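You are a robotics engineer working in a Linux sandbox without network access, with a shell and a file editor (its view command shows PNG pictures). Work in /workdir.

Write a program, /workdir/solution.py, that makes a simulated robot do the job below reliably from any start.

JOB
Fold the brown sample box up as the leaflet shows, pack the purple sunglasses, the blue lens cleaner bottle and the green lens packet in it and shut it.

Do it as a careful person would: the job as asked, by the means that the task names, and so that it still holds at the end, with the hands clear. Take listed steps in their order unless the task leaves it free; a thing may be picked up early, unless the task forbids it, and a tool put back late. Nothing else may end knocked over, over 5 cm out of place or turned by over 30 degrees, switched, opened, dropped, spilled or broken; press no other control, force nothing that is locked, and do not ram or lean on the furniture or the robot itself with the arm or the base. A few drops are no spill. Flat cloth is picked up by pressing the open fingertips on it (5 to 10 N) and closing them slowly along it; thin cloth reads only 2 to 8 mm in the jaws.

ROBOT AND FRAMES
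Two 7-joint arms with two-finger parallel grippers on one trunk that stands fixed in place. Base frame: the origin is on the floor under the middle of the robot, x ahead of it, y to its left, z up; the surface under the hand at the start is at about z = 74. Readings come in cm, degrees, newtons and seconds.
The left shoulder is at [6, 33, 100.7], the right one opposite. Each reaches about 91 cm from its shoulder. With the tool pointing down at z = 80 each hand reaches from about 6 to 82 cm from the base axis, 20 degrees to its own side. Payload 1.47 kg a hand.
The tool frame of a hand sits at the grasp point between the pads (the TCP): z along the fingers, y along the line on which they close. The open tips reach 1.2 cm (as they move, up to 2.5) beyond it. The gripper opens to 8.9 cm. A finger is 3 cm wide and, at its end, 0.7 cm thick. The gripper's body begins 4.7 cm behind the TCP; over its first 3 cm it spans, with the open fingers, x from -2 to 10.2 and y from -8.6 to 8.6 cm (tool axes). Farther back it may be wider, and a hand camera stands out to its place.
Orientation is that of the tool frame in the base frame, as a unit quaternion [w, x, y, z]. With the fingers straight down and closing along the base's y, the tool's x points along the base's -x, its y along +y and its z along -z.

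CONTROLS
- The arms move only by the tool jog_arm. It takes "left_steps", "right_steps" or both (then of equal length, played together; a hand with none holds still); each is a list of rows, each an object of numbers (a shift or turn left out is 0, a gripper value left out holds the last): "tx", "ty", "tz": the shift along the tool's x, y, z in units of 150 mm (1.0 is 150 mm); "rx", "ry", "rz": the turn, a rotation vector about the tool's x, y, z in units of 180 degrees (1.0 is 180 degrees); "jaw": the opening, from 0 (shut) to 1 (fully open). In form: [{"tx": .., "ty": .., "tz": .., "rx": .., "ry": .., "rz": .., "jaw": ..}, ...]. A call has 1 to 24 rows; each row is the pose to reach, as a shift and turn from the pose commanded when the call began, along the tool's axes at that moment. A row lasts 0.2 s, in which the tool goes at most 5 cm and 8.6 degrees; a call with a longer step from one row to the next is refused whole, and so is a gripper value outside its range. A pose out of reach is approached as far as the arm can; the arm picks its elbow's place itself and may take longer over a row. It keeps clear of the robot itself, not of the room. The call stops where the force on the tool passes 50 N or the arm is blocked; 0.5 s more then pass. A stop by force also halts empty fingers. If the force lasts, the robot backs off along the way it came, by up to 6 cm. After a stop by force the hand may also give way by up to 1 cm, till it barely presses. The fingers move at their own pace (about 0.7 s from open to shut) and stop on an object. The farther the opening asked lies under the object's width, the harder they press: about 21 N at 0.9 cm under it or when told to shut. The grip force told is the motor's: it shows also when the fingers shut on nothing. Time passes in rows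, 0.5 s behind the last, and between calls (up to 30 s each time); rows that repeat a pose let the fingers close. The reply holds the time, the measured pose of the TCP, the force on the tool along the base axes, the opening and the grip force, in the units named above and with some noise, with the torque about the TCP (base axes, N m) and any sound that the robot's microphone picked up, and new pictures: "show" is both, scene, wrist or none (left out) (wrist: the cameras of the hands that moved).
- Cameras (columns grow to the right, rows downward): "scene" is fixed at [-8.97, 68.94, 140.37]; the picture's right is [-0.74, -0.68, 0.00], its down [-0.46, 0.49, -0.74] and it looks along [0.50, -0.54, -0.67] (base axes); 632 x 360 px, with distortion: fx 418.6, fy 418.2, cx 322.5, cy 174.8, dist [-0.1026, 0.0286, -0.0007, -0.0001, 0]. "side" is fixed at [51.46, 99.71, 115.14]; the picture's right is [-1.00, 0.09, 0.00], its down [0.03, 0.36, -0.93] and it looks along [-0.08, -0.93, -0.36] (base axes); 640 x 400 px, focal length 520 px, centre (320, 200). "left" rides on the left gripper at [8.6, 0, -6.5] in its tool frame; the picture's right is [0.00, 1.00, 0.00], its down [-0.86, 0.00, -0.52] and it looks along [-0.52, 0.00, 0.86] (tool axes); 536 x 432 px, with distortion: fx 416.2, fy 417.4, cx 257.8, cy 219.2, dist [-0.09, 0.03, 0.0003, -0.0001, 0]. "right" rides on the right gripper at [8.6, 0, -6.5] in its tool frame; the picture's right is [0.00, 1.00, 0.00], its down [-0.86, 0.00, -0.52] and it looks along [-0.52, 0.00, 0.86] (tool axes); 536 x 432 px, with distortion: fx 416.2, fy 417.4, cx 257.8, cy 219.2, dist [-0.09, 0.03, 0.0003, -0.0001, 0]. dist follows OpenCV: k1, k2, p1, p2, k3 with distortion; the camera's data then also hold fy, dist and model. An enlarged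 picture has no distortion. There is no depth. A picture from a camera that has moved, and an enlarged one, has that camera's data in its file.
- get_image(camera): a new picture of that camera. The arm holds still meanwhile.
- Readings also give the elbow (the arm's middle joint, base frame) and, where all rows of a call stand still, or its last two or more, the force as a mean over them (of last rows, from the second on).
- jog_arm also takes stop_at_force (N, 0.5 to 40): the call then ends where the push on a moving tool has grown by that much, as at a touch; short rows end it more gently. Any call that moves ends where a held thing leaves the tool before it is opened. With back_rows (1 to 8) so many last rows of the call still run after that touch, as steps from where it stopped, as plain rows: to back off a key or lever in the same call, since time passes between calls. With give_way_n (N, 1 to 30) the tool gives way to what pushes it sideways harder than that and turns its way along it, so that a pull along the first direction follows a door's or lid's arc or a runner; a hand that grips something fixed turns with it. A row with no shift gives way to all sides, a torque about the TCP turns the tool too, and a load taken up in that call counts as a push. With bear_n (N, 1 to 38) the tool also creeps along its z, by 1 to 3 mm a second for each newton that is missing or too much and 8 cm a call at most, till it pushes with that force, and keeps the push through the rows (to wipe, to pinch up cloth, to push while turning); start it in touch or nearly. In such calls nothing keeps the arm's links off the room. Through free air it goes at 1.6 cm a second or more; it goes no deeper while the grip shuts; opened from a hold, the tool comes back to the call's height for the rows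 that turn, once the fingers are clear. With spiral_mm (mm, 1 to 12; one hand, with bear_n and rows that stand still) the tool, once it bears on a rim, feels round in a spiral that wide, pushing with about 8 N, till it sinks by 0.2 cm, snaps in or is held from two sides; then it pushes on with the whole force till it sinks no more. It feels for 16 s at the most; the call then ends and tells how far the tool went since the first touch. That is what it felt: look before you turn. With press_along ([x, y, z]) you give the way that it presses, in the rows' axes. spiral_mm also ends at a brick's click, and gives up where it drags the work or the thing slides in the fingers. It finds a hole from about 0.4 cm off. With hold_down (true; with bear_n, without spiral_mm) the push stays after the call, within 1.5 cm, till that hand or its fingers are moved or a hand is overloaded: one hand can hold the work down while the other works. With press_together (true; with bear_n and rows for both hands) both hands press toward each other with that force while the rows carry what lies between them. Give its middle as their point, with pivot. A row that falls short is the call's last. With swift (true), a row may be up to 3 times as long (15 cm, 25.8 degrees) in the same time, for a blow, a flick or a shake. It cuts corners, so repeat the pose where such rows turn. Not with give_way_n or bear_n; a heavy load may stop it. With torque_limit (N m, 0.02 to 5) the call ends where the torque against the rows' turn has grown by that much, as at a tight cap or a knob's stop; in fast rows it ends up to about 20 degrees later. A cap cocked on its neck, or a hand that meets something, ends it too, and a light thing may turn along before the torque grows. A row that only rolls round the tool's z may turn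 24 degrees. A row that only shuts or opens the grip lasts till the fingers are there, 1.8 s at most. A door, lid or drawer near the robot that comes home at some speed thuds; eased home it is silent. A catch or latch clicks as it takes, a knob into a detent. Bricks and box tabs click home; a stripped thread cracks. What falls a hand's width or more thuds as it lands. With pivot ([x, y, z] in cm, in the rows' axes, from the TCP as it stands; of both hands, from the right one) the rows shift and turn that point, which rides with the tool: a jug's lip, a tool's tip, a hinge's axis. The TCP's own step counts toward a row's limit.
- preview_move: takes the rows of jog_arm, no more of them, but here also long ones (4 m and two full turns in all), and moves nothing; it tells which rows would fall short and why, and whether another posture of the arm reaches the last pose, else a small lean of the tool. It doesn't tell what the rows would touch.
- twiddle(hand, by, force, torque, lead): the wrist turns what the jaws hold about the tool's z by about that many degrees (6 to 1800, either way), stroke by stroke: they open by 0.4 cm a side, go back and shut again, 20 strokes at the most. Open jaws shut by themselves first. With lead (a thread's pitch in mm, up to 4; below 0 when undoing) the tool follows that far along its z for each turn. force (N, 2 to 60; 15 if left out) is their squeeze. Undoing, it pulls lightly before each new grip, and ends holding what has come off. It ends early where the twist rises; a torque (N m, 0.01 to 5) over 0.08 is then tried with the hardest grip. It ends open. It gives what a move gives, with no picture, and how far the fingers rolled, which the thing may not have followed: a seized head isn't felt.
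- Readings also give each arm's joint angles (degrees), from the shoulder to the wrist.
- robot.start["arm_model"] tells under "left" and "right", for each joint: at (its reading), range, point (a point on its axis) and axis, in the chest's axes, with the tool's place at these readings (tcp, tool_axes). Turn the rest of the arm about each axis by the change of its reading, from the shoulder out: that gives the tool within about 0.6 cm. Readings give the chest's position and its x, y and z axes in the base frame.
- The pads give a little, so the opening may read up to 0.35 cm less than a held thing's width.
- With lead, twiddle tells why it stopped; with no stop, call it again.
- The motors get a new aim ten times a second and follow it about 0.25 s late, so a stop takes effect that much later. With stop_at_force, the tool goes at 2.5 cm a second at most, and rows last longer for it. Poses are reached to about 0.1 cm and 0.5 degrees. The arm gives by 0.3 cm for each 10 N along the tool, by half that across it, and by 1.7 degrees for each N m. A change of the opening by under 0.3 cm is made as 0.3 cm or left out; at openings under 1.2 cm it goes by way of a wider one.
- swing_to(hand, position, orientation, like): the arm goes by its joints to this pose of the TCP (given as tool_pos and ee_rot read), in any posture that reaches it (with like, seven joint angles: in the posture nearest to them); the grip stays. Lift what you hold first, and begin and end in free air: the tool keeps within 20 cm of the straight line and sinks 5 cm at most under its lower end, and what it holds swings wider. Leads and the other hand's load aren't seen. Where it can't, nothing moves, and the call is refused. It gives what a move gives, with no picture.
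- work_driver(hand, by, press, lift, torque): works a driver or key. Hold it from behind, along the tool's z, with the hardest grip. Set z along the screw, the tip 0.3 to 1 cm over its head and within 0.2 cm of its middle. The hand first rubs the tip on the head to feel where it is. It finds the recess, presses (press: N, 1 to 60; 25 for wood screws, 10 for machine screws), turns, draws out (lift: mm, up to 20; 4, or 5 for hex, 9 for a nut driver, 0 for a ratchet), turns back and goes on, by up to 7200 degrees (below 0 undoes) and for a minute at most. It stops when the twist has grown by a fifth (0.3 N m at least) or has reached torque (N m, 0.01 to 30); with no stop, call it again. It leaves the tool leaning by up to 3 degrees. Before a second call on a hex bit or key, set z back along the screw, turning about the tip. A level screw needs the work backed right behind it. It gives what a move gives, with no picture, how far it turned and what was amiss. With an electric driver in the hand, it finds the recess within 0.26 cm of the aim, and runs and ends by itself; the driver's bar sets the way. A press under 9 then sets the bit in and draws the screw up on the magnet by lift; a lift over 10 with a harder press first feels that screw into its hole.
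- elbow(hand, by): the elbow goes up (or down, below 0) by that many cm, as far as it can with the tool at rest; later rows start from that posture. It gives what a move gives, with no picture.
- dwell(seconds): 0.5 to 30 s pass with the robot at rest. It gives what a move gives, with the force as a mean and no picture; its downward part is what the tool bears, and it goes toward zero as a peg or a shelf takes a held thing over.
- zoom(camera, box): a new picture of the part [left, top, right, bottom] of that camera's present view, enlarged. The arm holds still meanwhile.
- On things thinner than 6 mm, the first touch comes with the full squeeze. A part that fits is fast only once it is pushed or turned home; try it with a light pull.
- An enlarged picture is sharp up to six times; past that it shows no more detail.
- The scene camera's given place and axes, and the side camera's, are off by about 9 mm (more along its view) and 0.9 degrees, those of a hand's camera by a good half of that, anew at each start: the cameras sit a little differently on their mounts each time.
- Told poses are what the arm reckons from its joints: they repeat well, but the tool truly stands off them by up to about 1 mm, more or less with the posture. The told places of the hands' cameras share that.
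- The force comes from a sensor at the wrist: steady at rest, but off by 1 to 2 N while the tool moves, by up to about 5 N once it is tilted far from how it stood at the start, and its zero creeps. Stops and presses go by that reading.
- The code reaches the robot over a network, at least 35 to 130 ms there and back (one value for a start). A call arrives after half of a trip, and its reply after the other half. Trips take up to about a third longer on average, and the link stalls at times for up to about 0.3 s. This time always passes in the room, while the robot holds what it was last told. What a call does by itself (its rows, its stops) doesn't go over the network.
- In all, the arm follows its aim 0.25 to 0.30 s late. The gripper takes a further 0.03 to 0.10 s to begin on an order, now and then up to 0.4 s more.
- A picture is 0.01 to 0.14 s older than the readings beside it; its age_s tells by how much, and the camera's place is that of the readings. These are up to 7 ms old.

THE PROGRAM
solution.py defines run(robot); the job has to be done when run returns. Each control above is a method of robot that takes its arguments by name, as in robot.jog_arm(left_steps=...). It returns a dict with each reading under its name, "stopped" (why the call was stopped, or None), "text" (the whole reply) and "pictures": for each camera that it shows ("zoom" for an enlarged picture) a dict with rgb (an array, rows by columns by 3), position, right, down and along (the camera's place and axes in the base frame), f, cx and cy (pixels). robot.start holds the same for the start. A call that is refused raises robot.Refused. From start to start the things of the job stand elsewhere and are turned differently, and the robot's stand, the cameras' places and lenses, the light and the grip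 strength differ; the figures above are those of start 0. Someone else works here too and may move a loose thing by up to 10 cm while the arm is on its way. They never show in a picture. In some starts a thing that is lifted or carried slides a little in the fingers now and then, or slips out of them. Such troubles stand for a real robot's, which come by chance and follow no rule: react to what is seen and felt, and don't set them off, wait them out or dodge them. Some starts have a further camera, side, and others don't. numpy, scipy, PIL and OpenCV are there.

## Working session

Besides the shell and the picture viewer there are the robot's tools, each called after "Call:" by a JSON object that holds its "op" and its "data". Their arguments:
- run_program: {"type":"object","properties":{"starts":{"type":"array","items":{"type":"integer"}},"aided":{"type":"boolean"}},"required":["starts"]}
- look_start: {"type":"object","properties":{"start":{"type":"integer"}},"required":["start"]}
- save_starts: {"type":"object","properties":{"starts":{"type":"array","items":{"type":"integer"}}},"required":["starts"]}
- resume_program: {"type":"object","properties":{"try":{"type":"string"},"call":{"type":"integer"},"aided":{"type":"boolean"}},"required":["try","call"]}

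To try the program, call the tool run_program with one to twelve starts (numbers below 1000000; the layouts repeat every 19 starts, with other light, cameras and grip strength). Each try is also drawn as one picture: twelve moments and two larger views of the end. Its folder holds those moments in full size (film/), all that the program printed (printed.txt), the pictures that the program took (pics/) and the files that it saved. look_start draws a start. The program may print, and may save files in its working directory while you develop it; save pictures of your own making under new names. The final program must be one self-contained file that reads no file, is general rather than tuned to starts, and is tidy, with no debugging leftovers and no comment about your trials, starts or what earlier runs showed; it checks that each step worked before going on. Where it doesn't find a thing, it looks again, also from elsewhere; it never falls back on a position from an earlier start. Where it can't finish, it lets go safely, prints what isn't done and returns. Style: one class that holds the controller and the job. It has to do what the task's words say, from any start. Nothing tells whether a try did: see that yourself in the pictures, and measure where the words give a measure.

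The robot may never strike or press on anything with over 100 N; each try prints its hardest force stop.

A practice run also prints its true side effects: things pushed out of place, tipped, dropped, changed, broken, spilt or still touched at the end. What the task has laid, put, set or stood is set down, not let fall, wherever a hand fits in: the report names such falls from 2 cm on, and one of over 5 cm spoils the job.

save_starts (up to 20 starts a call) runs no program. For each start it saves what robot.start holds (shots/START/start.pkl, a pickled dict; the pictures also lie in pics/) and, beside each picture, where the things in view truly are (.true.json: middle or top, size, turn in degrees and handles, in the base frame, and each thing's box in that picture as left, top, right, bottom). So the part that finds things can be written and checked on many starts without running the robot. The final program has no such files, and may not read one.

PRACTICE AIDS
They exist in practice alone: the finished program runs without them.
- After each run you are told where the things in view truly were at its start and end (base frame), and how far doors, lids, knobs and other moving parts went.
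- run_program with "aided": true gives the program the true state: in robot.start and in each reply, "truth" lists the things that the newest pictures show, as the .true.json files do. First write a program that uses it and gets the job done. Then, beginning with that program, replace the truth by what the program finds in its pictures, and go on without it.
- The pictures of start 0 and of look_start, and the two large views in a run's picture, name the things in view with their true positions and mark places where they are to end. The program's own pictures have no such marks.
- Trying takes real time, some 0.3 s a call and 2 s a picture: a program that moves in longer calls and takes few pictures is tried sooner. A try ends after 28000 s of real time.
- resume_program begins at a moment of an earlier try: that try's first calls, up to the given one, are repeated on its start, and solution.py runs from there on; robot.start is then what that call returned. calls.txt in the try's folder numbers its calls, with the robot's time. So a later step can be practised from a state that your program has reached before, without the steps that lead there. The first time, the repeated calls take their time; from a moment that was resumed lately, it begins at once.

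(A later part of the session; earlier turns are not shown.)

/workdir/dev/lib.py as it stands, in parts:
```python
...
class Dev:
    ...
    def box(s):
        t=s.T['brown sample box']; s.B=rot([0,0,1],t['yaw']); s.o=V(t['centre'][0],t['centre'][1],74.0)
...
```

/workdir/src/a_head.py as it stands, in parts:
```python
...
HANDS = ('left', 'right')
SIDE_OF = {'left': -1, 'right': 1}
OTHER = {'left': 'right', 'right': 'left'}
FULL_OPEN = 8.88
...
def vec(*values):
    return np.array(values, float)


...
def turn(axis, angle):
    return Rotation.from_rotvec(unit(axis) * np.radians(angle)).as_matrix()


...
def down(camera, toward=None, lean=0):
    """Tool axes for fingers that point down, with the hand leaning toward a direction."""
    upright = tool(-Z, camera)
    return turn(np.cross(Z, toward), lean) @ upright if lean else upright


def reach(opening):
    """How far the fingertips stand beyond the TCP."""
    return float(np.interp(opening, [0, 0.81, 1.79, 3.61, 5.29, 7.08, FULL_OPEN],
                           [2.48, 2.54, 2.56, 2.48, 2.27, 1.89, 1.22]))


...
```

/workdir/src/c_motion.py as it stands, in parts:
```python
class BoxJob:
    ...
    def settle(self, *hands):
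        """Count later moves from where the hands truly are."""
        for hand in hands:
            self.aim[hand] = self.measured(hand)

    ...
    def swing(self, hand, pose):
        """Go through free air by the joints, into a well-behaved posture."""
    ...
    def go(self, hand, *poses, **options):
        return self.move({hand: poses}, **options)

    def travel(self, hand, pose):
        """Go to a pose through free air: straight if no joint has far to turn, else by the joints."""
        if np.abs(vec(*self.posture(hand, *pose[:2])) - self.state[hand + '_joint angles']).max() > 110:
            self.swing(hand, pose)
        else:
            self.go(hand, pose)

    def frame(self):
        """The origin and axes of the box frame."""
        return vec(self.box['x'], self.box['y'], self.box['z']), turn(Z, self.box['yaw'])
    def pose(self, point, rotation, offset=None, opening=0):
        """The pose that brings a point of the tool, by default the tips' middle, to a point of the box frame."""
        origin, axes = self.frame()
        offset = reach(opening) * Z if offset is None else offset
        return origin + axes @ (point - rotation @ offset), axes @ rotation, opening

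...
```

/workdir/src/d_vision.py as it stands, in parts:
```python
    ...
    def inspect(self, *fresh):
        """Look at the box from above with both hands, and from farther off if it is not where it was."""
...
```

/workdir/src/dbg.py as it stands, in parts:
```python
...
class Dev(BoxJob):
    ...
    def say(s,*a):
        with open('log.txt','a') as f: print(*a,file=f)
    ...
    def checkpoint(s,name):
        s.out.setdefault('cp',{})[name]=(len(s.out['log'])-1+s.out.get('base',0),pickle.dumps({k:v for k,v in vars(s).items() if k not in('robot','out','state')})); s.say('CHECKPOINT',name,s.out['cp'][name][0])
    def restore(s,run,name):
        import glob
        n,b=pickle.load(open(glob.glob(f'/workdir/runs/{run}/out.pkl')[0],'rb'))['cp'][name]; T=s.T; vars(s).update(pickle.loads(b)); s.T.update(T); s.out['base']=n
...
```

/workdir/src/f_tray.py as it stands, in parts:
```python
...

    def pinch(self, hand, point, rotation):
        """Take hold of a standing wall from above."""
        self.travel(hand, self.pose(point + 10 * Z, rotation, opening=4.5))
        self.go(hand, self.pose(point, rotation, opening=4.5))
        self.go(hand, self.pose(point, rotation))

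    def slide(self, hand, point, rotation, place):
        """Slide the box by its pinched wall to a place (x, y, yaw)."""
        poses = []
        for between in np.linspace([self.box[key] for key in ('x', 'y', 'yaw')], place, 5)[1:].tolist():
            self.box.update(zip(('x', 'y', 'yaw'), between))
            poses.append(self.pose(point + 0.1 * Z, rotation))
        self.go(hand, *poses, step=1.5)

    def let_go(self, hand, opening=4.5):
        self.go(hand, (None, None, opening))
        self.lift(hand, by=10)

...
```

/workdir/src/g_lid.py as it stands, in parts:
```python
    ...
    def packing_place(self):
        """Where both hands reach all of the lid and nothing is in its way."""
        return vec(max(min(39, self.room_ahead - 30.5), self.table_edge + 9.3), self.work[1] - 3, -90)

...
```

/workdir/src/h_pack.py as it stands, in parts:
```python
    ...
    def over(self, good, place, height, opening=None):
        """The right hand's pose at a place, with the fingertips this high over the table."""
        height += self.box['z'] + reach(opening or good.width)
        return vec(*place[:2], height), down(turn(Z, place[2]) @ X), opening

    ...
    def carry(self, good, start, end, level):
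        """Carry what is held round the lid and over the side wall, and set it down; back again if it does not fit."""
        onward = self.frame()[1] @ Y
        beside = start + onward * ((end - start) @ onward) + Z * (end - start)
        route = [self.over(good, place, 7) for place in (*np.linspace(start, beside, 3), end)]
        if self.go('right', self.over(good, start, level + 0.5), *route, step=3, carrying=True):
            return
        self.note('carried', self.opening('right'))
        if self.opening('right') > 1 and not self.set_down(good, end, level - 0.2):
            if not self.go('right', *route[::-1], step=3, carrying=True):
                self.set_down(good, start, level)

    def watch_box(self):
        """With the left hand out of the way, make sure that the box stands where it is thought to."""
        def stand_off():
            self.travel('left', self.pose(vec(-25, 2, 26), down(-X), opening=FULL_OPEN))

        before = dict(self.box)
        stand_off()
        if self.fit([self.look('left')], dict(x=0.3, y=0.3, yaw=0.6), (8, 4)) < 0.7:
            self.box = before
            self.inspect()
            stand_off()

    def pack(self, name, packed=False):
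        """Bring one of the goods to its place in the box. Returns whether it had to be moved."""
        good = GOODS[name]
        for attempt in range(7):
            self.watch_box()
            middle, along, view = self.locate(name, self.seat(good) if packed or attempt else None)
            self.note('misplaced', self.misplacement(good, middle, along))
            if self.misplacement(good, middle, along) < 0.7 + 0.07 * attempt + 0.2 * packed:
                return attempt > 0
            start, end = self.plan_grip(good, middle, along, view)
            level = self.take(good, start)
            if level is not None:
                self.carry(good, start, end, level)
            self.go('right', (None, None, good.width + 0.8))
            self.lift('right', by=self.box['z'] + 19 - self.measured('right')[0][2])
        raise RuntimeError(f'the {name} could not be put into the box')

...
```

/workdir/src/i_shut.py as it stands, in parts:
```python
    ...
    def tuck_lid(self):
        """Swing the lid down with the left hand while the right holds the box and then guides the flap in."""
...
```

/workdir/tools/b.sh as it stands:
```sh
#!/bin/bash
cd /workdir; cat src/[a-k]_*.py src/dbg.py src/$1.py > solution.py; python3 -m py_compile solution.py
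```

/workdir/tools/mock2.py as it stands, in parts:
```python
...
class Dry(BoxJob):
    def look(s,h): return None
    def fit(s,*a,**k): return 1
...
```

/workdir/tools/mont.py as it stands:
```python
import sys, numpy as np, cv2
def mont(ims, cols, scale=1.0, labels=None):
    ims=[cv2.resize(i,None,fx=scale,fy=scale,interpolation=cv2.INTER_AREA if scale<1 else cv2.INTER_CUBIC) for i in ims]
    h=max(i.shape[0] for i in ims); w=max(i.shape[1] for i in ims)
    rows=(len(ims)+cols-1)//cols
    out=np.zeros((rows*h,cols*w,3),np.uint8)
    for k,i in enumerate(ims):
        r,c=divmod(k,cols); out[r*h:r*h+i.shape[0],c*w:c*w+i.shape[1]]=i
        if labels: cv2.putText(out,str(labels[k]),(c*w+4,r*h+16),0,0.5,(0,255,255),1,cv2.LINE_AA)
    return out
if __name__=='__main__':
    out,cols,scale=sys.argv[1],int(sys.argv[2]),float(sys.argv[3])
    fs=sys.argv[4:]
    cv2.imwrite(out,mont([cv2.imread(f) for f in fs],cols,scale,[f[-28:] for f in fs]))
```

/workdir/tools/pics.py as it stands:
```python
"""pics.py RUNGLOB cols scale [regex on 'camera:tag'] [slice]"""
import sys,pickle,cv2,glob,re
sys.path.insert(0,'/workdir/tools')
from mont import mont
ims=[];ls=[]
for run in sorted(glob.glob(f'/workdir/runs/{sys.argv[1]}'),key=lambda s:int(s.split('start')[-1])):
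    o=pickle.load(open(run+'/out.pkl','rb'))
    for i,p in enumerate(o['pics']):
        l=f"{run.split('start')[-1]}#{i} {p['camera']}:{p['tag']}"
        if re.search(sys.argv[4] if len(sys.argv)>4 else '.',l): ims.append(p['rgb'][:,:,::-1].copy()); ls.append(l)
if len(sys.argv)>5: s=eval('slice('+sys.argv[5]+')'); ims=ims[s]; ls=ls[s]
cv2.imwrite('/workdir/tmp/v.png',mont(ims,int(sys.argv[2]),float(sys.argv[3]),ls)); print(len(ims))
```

```bash
cd /workdir && cat runs/047_start2/log.txt | cut -c1-260; python3 tools/pics.py '047*' 4 0.6 'right'
```

```text
  fit#0 0.99 e(-0.05,0.04,-0.3) 
  seen#2 sunglasses err(0.19,0.35,-2) score 0.87 0.12 true in box [23.6  1.3  2.2] yaw -60 tilt 1
6 t512 misplaced 33.61 L[0 0 1] R[0 0 0] e(-0.05,0.04,-0.3)
10 t520 gripped 0.52 4.13 28.2 L[ 0 -1  0] R[0 0 0] e(-0.05,0.04,-0.3)
12 t526 carried 4.13 L[0 0 1] R[0 0 0] e(-0.05,0.04,-0.3)
13 t532 set down -0.03 4.13 L[0 0 1] R[0 0 1] e(-0.05,0.04,-0.3)
  fit#3 0.99 e(-0.04,0.05,-0.3) 
  seen#4 sunglasses err(-0.00,-0.10,-1) score 0.86 0.12 true in box [-0.1 -2.8  2. ] yaw 2 tilt 1
20 t539 misplaced 0.2 L[0 0 0] R[0 0 0] e(-0.04,0.05,-0.3)
  fit#5 0.99 e(-0.04,0.05,-0.3) 
  seen#7 bottle err(0.15,-0.03,2) score 0.85 0.17 true in box [33.1  1.5  1.5] yaw -57 tilt 0
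26 t545 misplaced 44.24 L[0 0 1] R[0 0 0] e(-0.04,0.05,-0.3)
30 t554 gripped 0.52 3.2 27.8 L[0 0 1] R[0 0 0] e(-0.04,0.05,-0.3)
32 t562 carried 3.2 L[0 0 1] R[0 0 0] e(-0.04,0.05,-0.3)
33 t568 set down 0.09 3.2 L[0 0 1] R[1 0 1] e(-0.04,0.05,-0.3)
  fit#8 1.00 e(-0.03,0.07,-0.3) 
  seen#9 bottle err(-0.15,-0.10,0) score 0.83 0.17 true in box [-2.7  4.4  1.3] yaw -90 tilt 0
40 t577 misplaced 0.16 L[0 0 1] R[0 0 0] e(-0.03,0.07,-0.3)
  fit#10 1.00 e(-0.03,0.06,-0.3) 
  seen#12 packet err(0.40,-0.09,3) score 0.86 0.27 true in box [29.   8.9  1.3] yaw -66 tilt 0
46 t583 misplaced 26.96 L[0 0 1] R[0 0 0] e(-0.03,0.06,-0.3)
50 t592 gripped 0.51 4.8 27.8 L[0 0 0] R[0 0 0] e(-0.03,0.06,-0.3)
51 t597 carried 4.67 L[0 0 0] R[0 0 0] e(0.97,-6.14,-8.3)
52 t599 set down 4.07 4.67 L[0 0 0] R[0 0 1] e(1.07,-6.74,-8.3)
54 t608 set down 2.78 4.67 L[0 0 0] R[1 0 1] e(1.07,-6.74,-8.3)
  fit#13 0.18 e(0.79,-6.75,-6.5) 
  fit#15 1.00 e(0.05,0.08,-0.1) back=39/39 lid=1/-0 flap=50/50 lw=102/101 lbe=95/93 rw=102/100 rbe=91/94
  seen packet None
  seen#18 packet err(0.27,-0.14,1) score 0.86 0.28 true in box [36.2  4.9  1.3] yaw -72 tilt 0
69 t624 misplaced 34.18 L[0 0 0] R[0 0 0] e(0.05,0.08,-0.1)
73 t632 gripped 0.52 0.0 22.2 L[0 0 0] R[0 0 0] e(0.05,0.08,-0.1)
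73 t632 not taken L[0 0 0] R[0 0 0] e(0.05,0.08,-0.1)
  fit#19 1.00 e(0.02,0.13,0.1) 
  seen packet None
  seen#22 packet err(0.31,-0.05,2) score 0.86 0.31 true in box [31.4 -1.8  1.3] yaw -73 tilt 0
84 t644 misplaced 30.19 L[0 0 0] R[0 0 0] e(0.02,0.13,0.1)
88 t652 gripped 0.52 4.77 27.4 L[0 0 0] R[0 0 0] e(0.02,0.13,0.1)
89 t657 carried 4.77 L[0 0 0] R[0 0 0] e(0.02,0.13,0.1)
90 t662 set down 0.01 4.77 L[0 0 0] R[0 0 0] e(0.02,0.13,0.1)
  fit#23 0.99 e(0.03,0.14,0.1) 
  seen#24 packet err(-0.26,0.25,4) score 0.79 0.29 true in box [4.7 3.4 1.1] yaw -1 tilt 0
97 t668 misplaced 0.29 L[0 0 0] R[0 0 0] e(0.03,0.14,0.1)
  fit#25 1.00 e(0.03,0.14,0.1) 
  seen#26 sunglasses err(-0.02,-0.10,-1) score 0.86 0.12 true in box [ 0.4 -2.8  2. ] yaw 3 tilt 1
101 t672 misplaced 0.63 L[0 0 0] R[0 0 0] e(0.03,0.14,0.1)
  fit#27 0.97 e(0.03,0.15,0.1) 
l('swing_to', hand=hand, position=position.tolist(), orientation=[w, x, y, z],
                      like=self.posture(hand, position, rotation))
  File "solution.py", line 1327, in call
    r=super().call(control,**a); s.keep(r); s.out['log'][-1]['control']=control
  File "solution.py", line 226, in call
    reply = getattr(self.robot, control)(**arguments)
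    return self._answer()
           ~~~~~~~~~~~~^^
Refused: it found no way there; nothing moved

17
```

View /workdir/tmp/v.png

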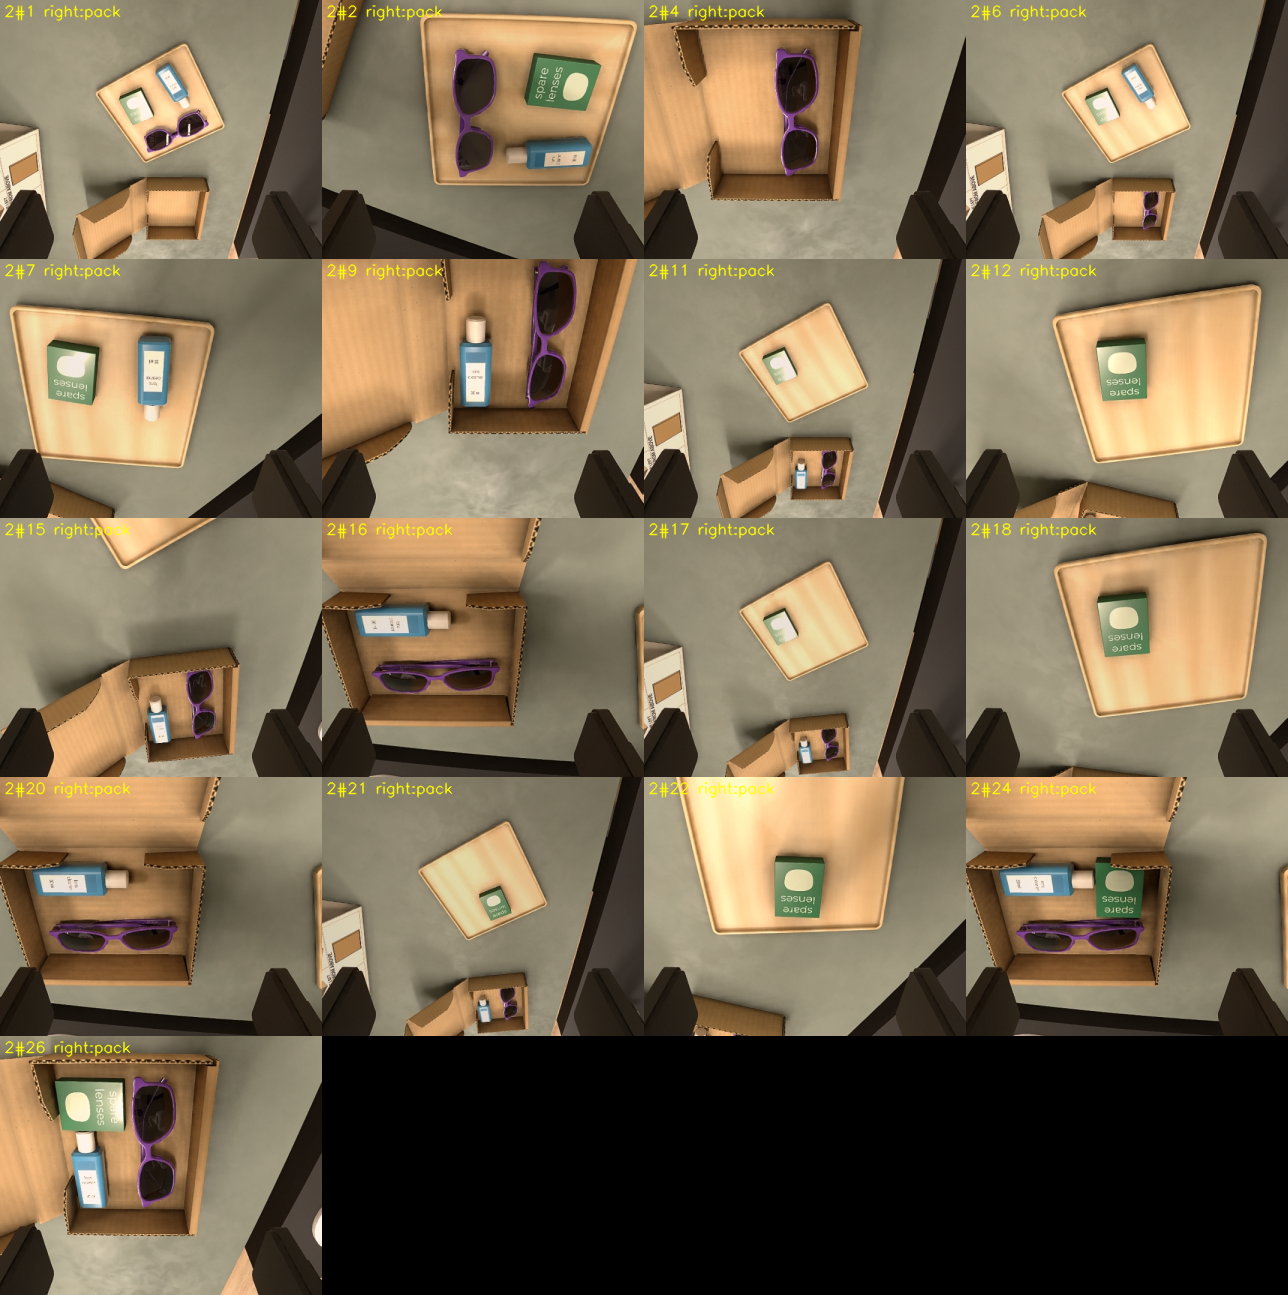

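```bash
cd /workdir && python3 - <<'E'
import pickle,numpy as np
np.set_printoptions(precision=2,suppress=True,linewidth=170)
o=pickle.load(open('runs/047_start2/out.pkl','rb'))
for i,r in enumerate(o['log']):
    if 48<=i<=57 or 87<=i<=91 or i>99:
        t={x['name']:x for x in r.get('truth') or []}
        p=t.get('green lens packet'); b=t.get('brown sample box')
        print(i,r.get('control'),r.get('clock'),r.get('right_tool_pos'),r.get('right_width'),p and (p['centre'],p['yaw'],p['tilt']),b and (b['centre'],b['yaw']),r.get('right_joint angles') if i>99 else '', r.get('left_tool_pos') if i>99 else '')
E
tail -5 runs/047_start2/calls.txt | cut -c1-400; ls runs/047_start2/film
```

```text
48 jog_arm 589.6 [47.42, -7.18, 76.65] 5.89 ([48.2, -9.0, 75.4], 24.0, 0) ([39.3, 20.0, 74.1], -90.0)  
49 jog_arm 590.4 [47.38, -7.18, 77.11] 5.89 ([48.2, -9.0, 75.4], 24.0, 0) ([39.3, 20.0, 74.1], -90.0)  
50 jog_arm 592.1 [47.4, -7.17, 77.15] 4.8 ([48.2, -9.0, 75.4], 24.0, 0) ([39.3, 20.0, 74.1], -90.0)  
51 jog_arm 596.9 [40.68, 15.31, 83.27] 4.67 ([42.5, 15.2, 79.9], 90.0, 22) ([38.3, 26.2, 74.1], -82.0)  
52 jog_arm 599.4 [40.59, 15.28, 81.01] 4.67 ([42.4, 15.2, 77.7], 90.0, 22) ([38.2, 26.8, 74.1], -82.0)  
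53 jog_arm 604.5 [47.5, -7.1, 83.34] 4.67 ([48.2, -8.7, 80.0], 28.0, 23) ([38.2, 26.8, 74.1], -82.0)  
54 jog_arm 607.8 [47.43, -7.07, 79.92] 4.67 ([48.2, -8.7, 76.6], 27.0, 22) ([38.2, 26.8, 74.1], -82.0)  
55 jog_arm 608.8 [47.42, -7.07, 79.92] 5.6 ([48.1, -8.4, 75.4], 26.0, 0) ([38.2, 26.8, 74.1], -82.0)  
56 jog_arm 610.3 [47.34, -7.1, 92.99] 5.6 ([48.1, -8.4, 75.4], 26.0, 0) ([38.2, 26.8, 74.1], -82.0)  
57 jog_arm 611.1 [47.33, -7.05, 93.01] 5.6 ([48.1, -8.4, 75.4], 26.0, 0) ([38.2, 26.8, 74.1], -82.0)  
87 jog_arm 650.5 [40.04, -2.79, 77.14] 5.89 ([40.8, -4.5, 75.4], 25.0, 0) ([38.2, 26.8, 74.1], -82.0)  
88 jog_arm 652.0 [40.04, -2.78, 77.17] 4.77 ([40.8, -4.5, 75.4], 25.0, 0) ([38.2, 26.8, 74.1], -82.0)  
89 jog_arm 657.2 [40.47, 22.42, 83.18] 4.77 ([42.3, 22.5, 81.4], 96.0, 0) ([38.2, 26.8, 74.1], -82.0)  
90 jog_arm 662.5 [40.34, 22.47, 76.96] 4.77 ([42.2, 22.6, 75.2], 97.0, 0) ([38.2, 26.8, 74.1], -82.0)  
91 jog_arm 663.5 [40.33, 22.47, 76.95] 5.63 ([42.2, 22.6, 75.2], 97.0, 0) ([38.2, 26.8, 74.1], -82.0)  
100 swing_to 672.3 [36.12, 23.1, 93.08] 8.9 ([42.2, 22.6, 75.2], 97.0, 0) ([38.2, 26.8, 74.1], -82.0) [62.8, 35.1, -1.5, 74.0, 0.8, 70.9, 143.3] [36.72, 52.02, 101.09]
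101 get_image None None None ([42.2, 22.6, 75.2], 97.0, 0) ([38.2, 26.8, 74.1], -82.0) None None
102 jog_arm 673.3 [36.14, 23.1, 93.07] 8.9 ([42.2, 22.6, 75.2], 97.0, 0) ([38.2, 26.8, 74.1], -82.0) [62.8, 35.2, -1.4, 73.9, 0.7, 70.9, 143.2] [36.72, 52.03, 101.09]
103 get_image None None None ([42.2, 22.6, 75.2], 97.0, 0) ([38.2, 26.8, 74.1], -82.0) None None
342 669.6 s get_image
343 672.3 s swing_to
344 672.4 s get_image
345 673.3 s jog_arm
346 673.3 s get_image
00_505s.png
01_533s.png
02_533s.png
03_562s.png
04_562s.png
05_592s.png
06_592s.png
07_624s.png
08_624s.png
09_657s.png
10_657s.png
11_674s.png
```

```bash
cd /workdir && python3 - <<'E'
import json
for t in json.load(open('shots/2/pics/000_scene.true.json')) if isinstance(json.load(open('shots/2/pics/000_scene.true.json')),list) else json.load(open('shots/2/pics/000_scene.true.json'))['things']:
    if 'box' not in t['name']: print({k:v for k,v in t.items() if k not in('box',)})
E
cat tools/mock2.py; python3 - <<'E'
import pickle
s=pickle.load(open('/workdir/shots/2/start.pkl','rb'))
print(s['arm_model']['right'])
E
```

```text
{'name': 'purple sunglasses', 'centre': [40.6, -3.6, 76.3], 'size': [14.4, 4.1, 2.1], 'yaw': 30.0, 'tilt': 1, 'foot_top_z': [75.2, 77.4]}
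{'name': 'blue lens cleaner bottle', 'centre': [40.7, -13.1, 75.6], 'size': [3.2, 9.4, 2.2], 'yaw': 33.0, 'tilt': 0, 'foot_top_z': [74.5, 76.7]}
{'name': 'green lens packet', 'centre': [48.2, -9.0, 75.4], 'size': [4.8, 6.2, 1.8], 'yaw': 24.0, 'tilt': 0, 'foot_top_z': [74.5, 76.3]}
{'name': 'goods tray', 'centre': [42.9, -7.9, 74.5], 'size': [20.0, 20.0, 1.1], 'yaw': 29.0, 'tilt': 0, 'foot_top_z': [74.0, 75.1]}
{'name': 'purple sunglasses inner arm', 'centre': [39.8, -2.9, 75.2], 'handles': [[42.8, -1.1, 75.0]], 'moves': 'turns', 'axis': [-0.5, 0.87, 0.0], 'pivot': [34.0, -5.6, 75.5], 'now': -0.0, 'shut_open': [0.0, 86.0]}
{'name': 'purple sunglasses outer arm', 'centre': [40.3, -2.6, 74.8], 'handles': [[37.3, -4.3, 74.6]], 'moves': 'turns', 'axis': [0.5, -0.87, 0.0], 'pivot': [45.6, 1.1, 75.3], 'now': 0.6, 'shut_open': [0.0, 86.0]}
"""kinematic dry run of stages: mock2.py 'x,y[;x,y]' stage... """
import sys,pickle,glob,os
sys.path.insert(0,'/workdir/dev')
import lib
from lib import Arm,capsules,gap,spheres,quat
from model import cloud
exec(''.join(open(f).read() for f in sorted(glob.glob('/workdir/src/[a-k]_*.py'))))
np.set_printoptions(precision=1,suppress=True,linewidth=170)
ST=pickle.load(open('/workdir/shots/7/start.pkl','rb'))
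def where():
    f=sys._getframe(); o=[]
    while f:
        if f.f_code.co_filename=='<string>' and f.f_code.co_name not in('call','move','go','swing','<module>'): o.append(f'{f.f_code.co_name}:{f.f_lineno}')
        f=f.f_back
    return '<'.join(o[:2])
class Mock:
    class Refused(Exception): pass
    def __init__(s):
        s.arm={h:Arm(ST['arm_model'][h]) for h in HANDS}; s.P={'left':(vec(45,52,116),down(Y)),'right':(vec(45,-25,116),down(-Y))}
        s.q={h:s.arm[h].planar(*s.P[h])[0] for h in HANDS}; s.w={h:8.88 for h in HANDS}; s.t=0; s.n=0; s.msg={}
        s.start={**s.reply(),'arm_model':ST['arm_model']}
    def warn(s,kind,v,txt):
        k=(where(),kind)
        if k not in s.msg or v<s.msg[k][0]: s.msg[k]=(v,txt)
    def reply(s,stopped=None):
        r={'clock':s.t,'stopped':stopped,'text':'','chest position':[0,0,100.7]}; s.n+=1
        for h in s.arm: r.update({h+'_tool_pos':list(s.P[h][0]),h+'_ee_rot':quat(s.P[h][1]),h+'_contact_force':[0,0,0],h+'_width':s.w[h],h+'_grasp_force':0,h+'_joint angles':list(s.q[h])})
        return r
    def check(s):
        C={h:capsules(s.arm[h],s.q[h],s.w[h]) for h in HANDS}
        g=gap(C['left'],C['right'])
        if g[0]<2: s.warn('gap',g[0],g)
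        for h in HANDS:
            sh=s.arm[OTHER[h]].pt[0]; g=gap(C[h],[('ped',vec(sh[0],sh[1],70),vec(sh[0],sh[1],102),8.0)])
            if g[0]<3: s.warn('ped',g[0],(h,g))
            a,r,n=spheres(C[h]); v=a[:,1]-r
            if v.min()<-45.3: s.warn('wall',v.min(),(round(v.min(),1),n[v.argmin()]))
            v=getattr(s,'far',99)+0.4*(a[:,2]-74)-a[:,0]-r*1.08+np.maximum(a[:,2]-r-97,0)*9
            if v.min()<2: s.warn('leaflet',v.min(),(h,round(v.min(),1),n[v.argmin()]))
            v=a[:,2]-r+np.where(n=='f',9,0)
            if v.min()<75: s.warn('table',v.min(),(h,round(v.min()-74,1),n[v.argmin()]))
            m=np.minimum(s.q[h]-s.arm[h].rng[:,0],s.arm[h].rng[:,1]-s.q[h])
            if m.min()<4: s.warn('limit',m.min(),(h,s.q[h].round()))
    def jog_arm(s,left_steps=None,right_steps=None,**k):
        S={h:r for h,r in (('left',left_steps),('right',right_steps)) if r}; P0=dict(s.P); n=len(next(iter(S.values()))); assert n<=24
        if 'stop_at_force' in k: n=max(1,n//2)
        for i in range(n):
            for h in S:
                r=S[h][i]; p=P0[h][0]+P0[h][1]@vec(*[r.get(a,0) for a in ('tx','ty','tz')])*15; R=P0[h][1]@Rotation.from_rotvec(vec(*[r.get(a,0) for a in ('rx','ry','rz')])*np.pi).as_matrix()
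                assert np.linalg.norm(p-s.P[h][0])<5.01
                s.P[h]=(p,R); s.q[h],e=s.arm[h].ik(p,R,s.q[h])
                if e>0.1: s.warn('short',-e,(h,s.q[h].round(0),round(e,1)))
                if 'jaw' in r: s.w[h]=r['jaw']*8.88
            s.t+=0.2; s.check()
        s.t+=0.6; return s.reply('touch' if 'stop_at_force' in k else None)
    def swing_to(s,hand,position,orientation,like=None):
        s.P[hand]=(vec(*position),lib.unquat(orientation)); q0=s.q[hand]; q,e=s.arm[hand].ik(*s.P[hand],like); s.t+=4
        if e>0.1: s.warn('swing short',-e,(hand,q.round(0),round(e,1)))
        for t in np.linspace(0,1,15): s.q[hand]=q0+(q-q0)*t; s.check()
        return s.reply()
    def dwell(s,seconds): s.t+=seconds; return s.reply()
class Dry(BoxJob):
    def look(s,h): return None
    def fit(s,*a,**k): return 1
    def track(s,*a,**k): return True
    def covered(s,*a): return 1
    def felt(s,h,z): return vec(SIDE_OF[h]*10,0,10)
if os.path.exists('/workdir/tools/stubs.py'): exec(open('/workdir/tools/stubs.py').read())
if __name__=='__main__':
    for xy in sys.argv[1].split(';'):
        m=Mock(); d=Dry(m); x,y=map(float,xy.split(',')); d.box.update(x=x,y=y); d.table_edge=x-16.6; d.work=vec(x,y,-90); d.room_ahead=67 if (x,y)==(36,15) else 99; m.far=d.room_ahead
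        for st in sys.argv[2:]: exec(st if '(' in st else f'd.{st}()')
        print('==',xy,m.n,'calls',round(m.t),'s')
        for k,v in m.msg.items(): print('  ',*k,v[1])
{'at': [30.18, -5.43, -0.27, 113.88, -0.02, 71.47, -150.06], 'range': [[-175.0, 175.0], [-116.0, 118.0], [-175.0, 175.0], [-3.0, 181.0], [-175.0, 175.0], [-95.0, 178.0], [-175.0, 175.0]], 'point': [[6.0, -33.0, 0.0], [6.0, -33.0, 0.0], [3.6, -34.39, 29.17], [8.13, -31.79, 29.67], [38.42, -14.36, 26.18], [38.42, -14.36, 26.18], [45.02, -10.57, 16.49]], 'axis': [[0.0, 0.0, 1.0], [-0.5026, 0.8645, 0.0], [-0.0819, -0.0476, 0.9955], [-0.4986, 0.8668, 0.0004], [0.8222, 0.4731, -0.3164], [-0.4987, 0.8668, 0.0001], [0.0013, 0.0009, -1.0]], 'slides': [False, False, False, False, False, False, False], 'tcp': [45.04, -10.55, 1.51], 'tool_axes': [[-1.0, 0.0004, -0.0013], [0.0004, 1.0, 0.0009], [0.0013, 0.0009, -1.0]]}
```

```bash
cd /workdir
python3 - <<'E'
s=open('src/h_pack.py').read()
s=s.replace("self.over(good, place, 7) for","self.over(good, place, 10) for")
a=s.index('    def watch_box'); b=s.index('    def pack(self')
s=s[:a]+'''    def centre_box(self, place, slack):
        """Slide the box back by its front wall if it is farther than the slack from a place (x, y, yaw)."""
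        for _ in range(3):
            miss = vec(self.box['x'], self.box['y'], self.box['yaw']) - place
            if np.linalg.norm(miss * (1, 1, 0.25)) < slack:
                return
            hand, wall = 'left' if self.box['y'] > 12 else 'right', vec(0, -7.08, 3.2)
            self.stand_off(OTHER[hand])
            self.pinch(hand, wall, down(SIDE_OF[hand] * X), 3)
            self.slide(hand, wall, down(SIDE_OF[hand] * X), place)
            self.let_go(hand, 3)
            self.inspect()
        raise RuntimeError('the box could not be slid into reach')

    def stand_off(self, hand):
        """Take a hand out of the other's way, to where it sees the box."""
        self.travel(hand, self.pose(vec(25 * SIDE_OF[hand], 2, 26), down(SIDE_OF[hand] * X), opening=FULL_OPEN))

    def watch_box(self):
        """With the left hand out of the way, make sure that the box stands where it is to be packed."""
        before = dict(self.box)
        self.stand_off('left')
        if self.fit([self.look('left')], dict(x=0.3, y=0.3, yaw=0.6), (8, 4)) < 0.7:
            self.box = before
            self.inspect()
        self.centre_box(self.packing_place(), 2.5)
        self.stand_off('left')

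'''+s[b:]
open('src/h_pack.py','w').write(s)
s=open('src/f_tray.py').read()
s=s.replace('''    def pinch(self, hand, point, rotation):
        """Take hold of a standing wall from above."""
        self.travel(hand, self.pose(point + 10 * Z, rotation, opening=4.5))
        self.go(hand, self.pose(point, rotation, opening=4.5))''','''    def pinch(self, hand, point, rotation, opening=4.5):
        """Take hold of a standing wall from above."""
        self.travel(hand, self.pose(point + 10 * Z, rotation, opening=opening))
        self.go(hand, self.pose(point, rotation, opening=opening))''')
open('src/f_tray.py','w').write(s)
s=open('src/c_motion.py').read()
s=s.replace('''        else:
            self.go(hand, pose)

    def frame''','''        elif np.linalg.norm(pose[0] - self.aim[hand][0]) + np.linalg.norm(pose[1] - self.aim[hand][1]) > 0.1:
            self.go(hand, pose)

    def frame''') if False else s
E
cat > src/t4.py <<'E'
def main(d):
    d.restore('044_start2','fold_lid'); d.settle(*HANDS); d.tag='centre'
    d.inspect(); d.centre_box(d.packing_place(),1.5); d.checkpoint('centred')
    d.stand_off('left')
    d.swing('right',d.pose(vec(1,-10,14),down(-Y),vec(-1.5,0,reach(4)),4))
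    for x,lean,side in ((1,33,0),(3,33,0),(3,33,10),(3,28,15)):
        for y,z in ((-9.5,13),(-7.55,4.7),(-10.5,5.8)):
            p,R,_=d.pose(vec(x,y,z),turn(Y,side)@down(-Y,-Y,lean),vec(-0.3,0,reach(4)),4)
            p0,R0=d.aim['right']
            v=R0.T@(p-p0)/15; r=Rotation.from_matrix(R0.T@R).as_rotvec()/np.pi
            o=d.robot.preview_move(right_steps=[dict(zip(('tx','ty','tz','rx','ry','rz'),[*v.tolist(),*r.tolist()]))])
            d.say(x,lean,side,y,z,o['text'][:200].replace('\n',' '))
    d.tag='shut'; d.tuck_lid(); d.inspect('back','lid'); d.checkpoint('shut')
E
tools/b.sh t4; python3 tools/mock2.py '39,20;39,15;42,17' 'd.box.update(back=39);d.tuck_lid()'
```

```text
== 39,20 20 calls 38 s
== 39,15 20 calls 38 s
== 42,17 20 calls 38 s
```

Call:
{"op": "resume_program", "data": {"try": "047_start2", "call": 346, "aided": true}}

```text
start 2: the program ran to its end; ended at 720 s after 46 calls; force stops 0; side effects: goods tray was pushed out of place; sample box front is still touched; sample box roll is still touched; picture: runs/048_start2/film.png
truly, at the start (base frame, cm): brown sample box middle [40.7, 22.7, 74.1], turned -87.0 degrees; purple sunglasses middle [40.6, -3.6, 76.3], turned 30.0 degrees; brown sample box inside top [40.8, 22.7, 74.3], turned -87.0 degrees; blue lens cleaner bottle middle [40.7, -13.1, 75.6], turned 33.0 degrees; green lens packet middle [48.2, -9.0, 75.4], turned 24.0 degrees; goods tray middle [42.9, -7.9, 74.5], turned 29.0 degrees; purple sunglasses inner arm middle [39.8, -2.9, 75.2], turned to -0.0 degrees (shut 0.0, open 86.0); purple sunglasses outer arm middle [40.3, -2.6, 74.8], turned to 0.6 degrees (shut 0.0, open 86.0); brown sample box right side middle [41.2, 11.3, 74.1],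 turned to 0.0 degrees (shut 90.0, open 0.0); brown sample box back wall middle [50.3, 23.1, 74.1], turned to -0.0 degrees (shut 90.0, open 0.0); brown sample box right back ear middle [50.8, 11.7, 74.1], turned to 0.0 degrees (shut 90.0, open 0.0); brown sample box front wall middle [31.0, 22.2, 74.1], turned to -0.0 degrees (shut 90.0, open 0.0); brown sample box right front ear middle [31.2, 10.8, 74.1], turned to -0.0 degrees (shut 90.0, open 0.0); brown sample box wall top middle [28.4, 22.1, 74.1], turned to -0.0 degrees (shut 90.0, open 0.0); brown sample box left side middle [40.2, 34.1, 74.1], turned to 0.0 degrees (shut 90.0, open 0.0); brown sample box inner wall middle [25.9, 22.0, 74.1], turned to 0.0 degrees (shut 90.0, open 0.0)
truly, at the end (base frame, cm): brown sample box middle [39.0, 19.8, 74.1], turned -90.0 degrees; purple sunglasses middle [35.6, 20.9, 76.1], turned -93.0 degrees; brown sample box inside top [39.2, 19.8, 74.3], turned -90.0 degrees; blue lens cleaner bottle middle [43.5, 22.5, 75.4], turned 171.0 degrees; green lens packet middle [42.6, 14.7, 76.2], turned 21.0 degrees; brown sample box wall top middle [31.9, 19.8, 78.7], turned to 86.9 degrees (shut 90.0, open 0.0); brown sample box front wall middle [31.6, 19.8, 76.4], turned to 89.4 degrees (shut 90.0, open 0.0); brown sample box inner wall middle [32.3, 19.8, 76.5], turned to 92.2 degrees (shut 90.0, open 0.0); purple sunglasses inner arm middle [36.7, 21.2, 75.0], turned to -0.0 degrees (shut 0.0, open 86.0); purple sunglasses outer arm middle [36.6, 20.6, 74.6], turned to 0.7 degrees (shut 0.0, open 86.0); brown sample box right side middle [39.0, 10.6, 76.4], turned to 89.2 degrees (shut 90.0, open 0.0); brown sample box left side middle [39.0, 29.0, 76.4], turned to 90.3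 degrees (shut 90.0, open 0.0); brown sample box right back ear middle [46.3, 13.1, 76.4], turned to 84.6 degrees (shut 90.0, open 0.0); brown sample box left back ear middle [46.0, 26.4, 76.4], turned to 92.8 degrees (shut 90.0, open 0.0); brown sample box back wall middle [48.2, 19.8, 75.5], turned to 38.0 degrees (shut 90.0, open 0.0); brown sample box lid middle [55.4, 19.8, 81.2], turned to -0.3 degrees (shut 90.0, open 0.0)
truly, parts that move: purple sunglasses inner arm turns from 0 (shut) to 86 (open) degrees: -0 at the start, -0 to -0 on the way, -0 at the end; purple sunglasses outer arm turns from 0 (shut) to 86 (open) degrees: 0.6 at the start, 0.5 to 0.9 on the way, 0.7 at the end; brown sample box right side turns from 90 (shut) to 0 (open) degrees: 0 at the start, 0 to 90 on the way, 89.2 at the end; brown sample box back wall turns from 90 (shut) to 0 (open) degrees: -0 at the start, -0 to 39.2 on the way, 38 at the end; brown sample box right back ear turns from 90 (shut) to 0 (open) degrees: 0 at the start, 0 to 93.5 on the way, 84.6 at the end; brown sample box front wall turns from 90 (shut) to 0 (open) degrees: -0 at the start, -0 to 89.5 on the way, 89.4 at the end; brown sample box right front ear turns from 90 (shut) to 0 (open) degrees: -0 at the start, -0 to -0 on the way, -0 at the end; brown sample box wall top turns from 90 (shut) to 0 (open) degrees: -0 at the start, -0 to 90.5 on the way, 86.9 at the end
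Refused('it found no way there; nothing moved')
```

```bash
cd /workdir && cut -c1-240 runs/048_start2/log.txt | head -60
```

```text
  fit#1 0.00 e(4.46,3.49,-38.9) back=77/38 lid=1/-0 flap=50/50 lw=101/101 lbe=93/93 rw=100/100 rbe=94/94
  fit#1 1.00 e(0.03,0.00,0.6) back=37/38 lid=0/-0 flap=50/50 lw=101/101 lbe=95/93 rw=100/100 rbe=94/94
   !! 9 right hand out of reach, approached as far as the arm can: row 19 (row 19: the arm would meet the other arm; short by 1.1 cm and 0.0 degrees)
   !! 11 right hand out of reach, approached as far as the arm can: row 2 (row 2: the arm would meet the other arm; short by 3.5 cm and 0.0 degrees)
   !! 12 right hand out of reach, approached as far as the arm can: row 1 (row 1: the arm would meet the other arm; short by 3.5 cm and 0.0 degrees)
  fit#3 0.99 e(0.02,0.15,-0.2) back=37/38 lid=0/-0 flap=50/50 lw=105/101 lbe=95/93 rw=100/100 rbe=84/85
  fit#5 1.00 e(-0.01,0.08,-0.2) back=37/38 lid=1/-0 flap=50/50 lw=100/101 lbe=94/93 rw=100/100 rbe=84/85
CHECKPOINT centred 269
1 33 0 -9.5 13 every row is in reach
1 33 0 -7.55 4.7 every row is in reach
1 33 0 -10.5 5.8 every row is in reach
3 33 0 -9.5 13 every row is in reach
3 33 0 -7.55 4.7 every row is in reach
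3 33 0 -10.5 5.8 every row is in reach
3 33 10 -9.5 13 every row is in reach
3 33 10 -7.55 4.7 every row is in reach
3 33 10 -10.5 5.8 every row is in reach
3 28 15 -9.5 13 every row is in reach
3 28 15 -7.55 4.7 every row is in reach
3 28 15 -10.5 5.8 every row is in reach
l('swing_to', hand=hand, position=position.tolist(), orientation=[w, x, y, z],
                      like=self.posture(hand, position, rotation))
  File "solution.py", line 1343, in call
    r=super().call(control,**a); s.keep(r); s.out['log'][-1]['control']=control
  File "solution.py", line 226, in call
    reply = getattr(self.robot, control)(**arguments)
    return self._answer()
           ~~~~~~~~~~~~^^
Refused: it found no way there; nothing moved
```

View /workdir/runs/048_start2/film.png

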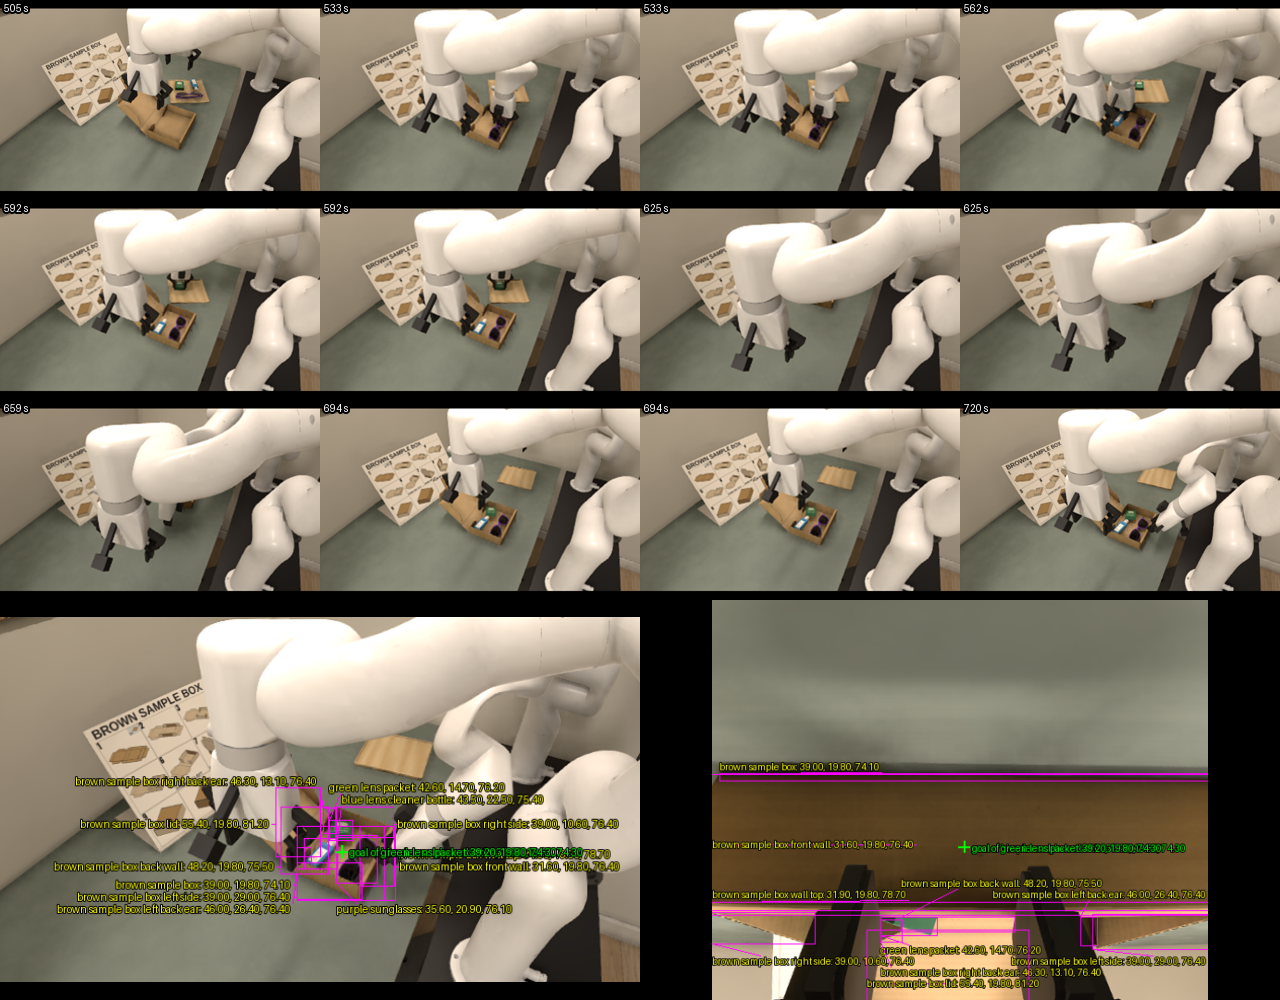

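```bash
cd /workdir && cat > tools/tr.py <<'E'
"""tr.py RUN from to [truth names]"""
import pickle,sys,glob,numpy as np
o=pickle.load(open(glob.glob(f'/workdir/runs/{sys.argv[1]}/out.pkl')[0],'rb'))
f=lambda v:'('+','.join(f'{x:.1f}' for x in v)+')' if v is not None else ''
for i,r in list(enumerate(o['log']))[int(sys.argv[2]):int(sys.argv[3])]:
    if r.get('control')=='get_image': continue
    t={x['name']:x for x in r.get('truth') or []}
    ex=' '.join(f"{k}:{f(x['centre'])}{x.get('yaw',x.get('now')):.0f}/{x.get('tilt','')}" for k in sys.argv[4:] for n,x in t.items() if n.endswith(k))
    print(i,(r.get('control') or '')[:5],r.get('clock'),'L'+f(r.get('left_tool_pos')),r.get('left_width'),'R'+f(r.get('right_tool_pos')),r.get('right_width'),ex,(r.get('stopped') or '')[:40])
E
python3 tools/tr.py 048_start2 0 30 'sample box' tray packet
```

```text
0  670.2 L(36.7,52.0,101.2) 8.9 R(36.1,23.1,93.0) 8.9 sample box:(44.1,-3.9,74.1)-85/0 packet:(48.3,-8.7,76.2)27/20 
1 jog_a 672.0 L(43.5,33.0,99.2) 8.9 R(36.1,23.1,93.0) 8.9 sample box:(44.1,-3.9,74.1)-85/0 packet:(48.3,-8.7,76.2)27/20 
2 jog_a 674.4 L(43.4,33.1,99.2) 8.9 R(43.1,7.1,99.2) 8.9 sample box:(44.1,-3.9,74.1)-85/0 packet:(48.3,-8.7,76.2)27/20 
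5 jog_a 677.6 L(43.6,21.1,101.2) 8.9 R(43.1,7.2,99.1) 8.9 sample box:(44.1,-3.9,74.1)-85/0 packet:(48.3,-8.7,76.2)27/20 
6 jog_a 679.2 L(43.6,21.2,101.2) 8.9 R(37.1,-4.5,89.7) 3.01 sample box:(44.1,-3.9,74.1)-85/0 tray:(42.3,-23.5,74.5)5/0 packet:(48.3,-8.7,76.2)27/20 
7 jog_a 680.4 L(43.6,21.2,101.2) 8.9 R(37.1,-4.5,79.7) 3.01 sample box:(44.1,-3.9,74.1)-85/0 tray:(42.3,-23.5,74.5)5/0 packet:(48.3,-8.7,76.2)27/20 
8 jog_a 682.4 L(43.6,21.2,101.2) 8.9 R(37.2,-4.6,79.7) 0.96 sample box:(44.3,-4.0,74.2)-85/0 tray:(42.4,-23.6,74.5)5/0 packet:(48.4,-8.7,76.2)27/19 
9 jog_a 686.7 L(43.6,21.2,101.2) 8.9 R(32.5,17.7,79.7) 0.96 sample box:(39.6,17.7,74.2)-89/0 packet:(43.3,12.6,76.2)23/19 
10 jog_a 687.7 L(43.6,21.2,101.2) 8.9 R(32.5,17.6,79.7) 2.94 sample box:(39.6,17.7,74.1)-89/0 packet:(43.3,12.6,76.2)23/19 
11 jog_a 688.7 L(43.6,21.2,101.2) 8.9 R(32.5,17.7,79.8) 2.94 sample box:(39.6,17.7,74.1)-89/0 packet:(43.3,12.6,76.2)23/19 
12 jog_a 689.5 L(43.6,21.2,101.2) 8.9 R(32.5,17.7,79.8) 8.9 sample box:(39.6,17.7,74.1)-89/0 packet:(43.3,12.6,76.2)23/19 
13 jog_a 690.9 L(43.0,33.0,99.2) 8.9 R(32.5,17.7,79.8) 8.9 sample box:(39.6,17.7,74.1)-89/0 packet:(43.3,12.6,76.2)23/19 
16 jog_a 693.8 L(43.0,33.0,99.2) 8.9 R(42.0,-7.2,101.2) 8.9 sample box:(39.6,17.7,74.1)-89/0 packet:(43.3,12.6,76.2)23/19 
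17 jog_a 695.6 L(32.5,17.8,89.5) 3.01 R(42.0,-7.1,101.2) 8.9 sample box:(39.6,17.7,74.1)-89/0 packet:(43.3,12.6,76.2)23/19 
18 jog_a 696.8 L(32.5,17.9,79.6) 3.01 R(42.0,-7.1,101.2) 8.9 sample box:(39.6,17.7,74.1)-89/0 packet:(43.3,12.6,76.2)23/19 
19 jog_a 698.0 L(32.5,17.9,79.6) 0.96 R(42.0,-7.1,101.2) 8.9 sample box:(39.6,17.7,74.2)-89/0 packet:(43.3,12.6,76.2)22/19 
20 jog_a 699.5 L(31.9,20.1,79.7) 0.96 R(42.0,-7.1,101.2) 8.9 sample box:(39.0,19.8,74.2)-90/0 packet:(42.6,14.7,76.2)21/20 
21 jog_a 700.5 L(31.9,20.0,79.7) 2.94 R(42.0,-7.1,101.2) 8.9 sample box:(39.0,19.8,74.1)-90/0 packet:(42.6,14.7,76.2)21/19 
22 jog_a 701.9 L(31.9,20.0,89.7) 2.94 R(42.0,-7.1,101.2) 8.9 sample box:(39.0,19.8,74.1)-90/0 packet:(42.6,14.7,76.2)21/19 
23 jog_a 703.2 L(31.9,20.0,89.7) 2.94 R(43.1,7.0,99.2) 8.9 sample box:(39.0,19.8,74.1)-90/0 packet:(42.6,14.7,76.2)21/19 
24 jog_a 704.9 L(43.1,33.0,99.2) 8.9 R(43.1,7.0,99.2) 8.9 sample box:(39.0,19.8,74.1)-90/0 packet:(42.6,14.7,76.2)21/19 
27 jog_a 706.6 L(41.0,44.9,101.2) 8.9 R(43.1,7.0,99.2) 8.9 sample box:(39.0,19.8,74.1)-90/0 packet:(42.6,14.7,76.2)21/19 
28 swing 712.2 L(41.0,44.8,101.2) 8.9 R(27.5,18.9,90.4) 8.9 sample box:(39.0,19.8,74.1)-90/0 packet:(42.6,14.7,76.2)21/19 
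29 jog_a 713.4 L(41.0,44.9,101.2) 8.9 R(27.5,18.9,90.4) 4.03 sample box:(39.0,19.8,74.1)-90/0 packet:(42.6,14.7,76.2)21/19 
```

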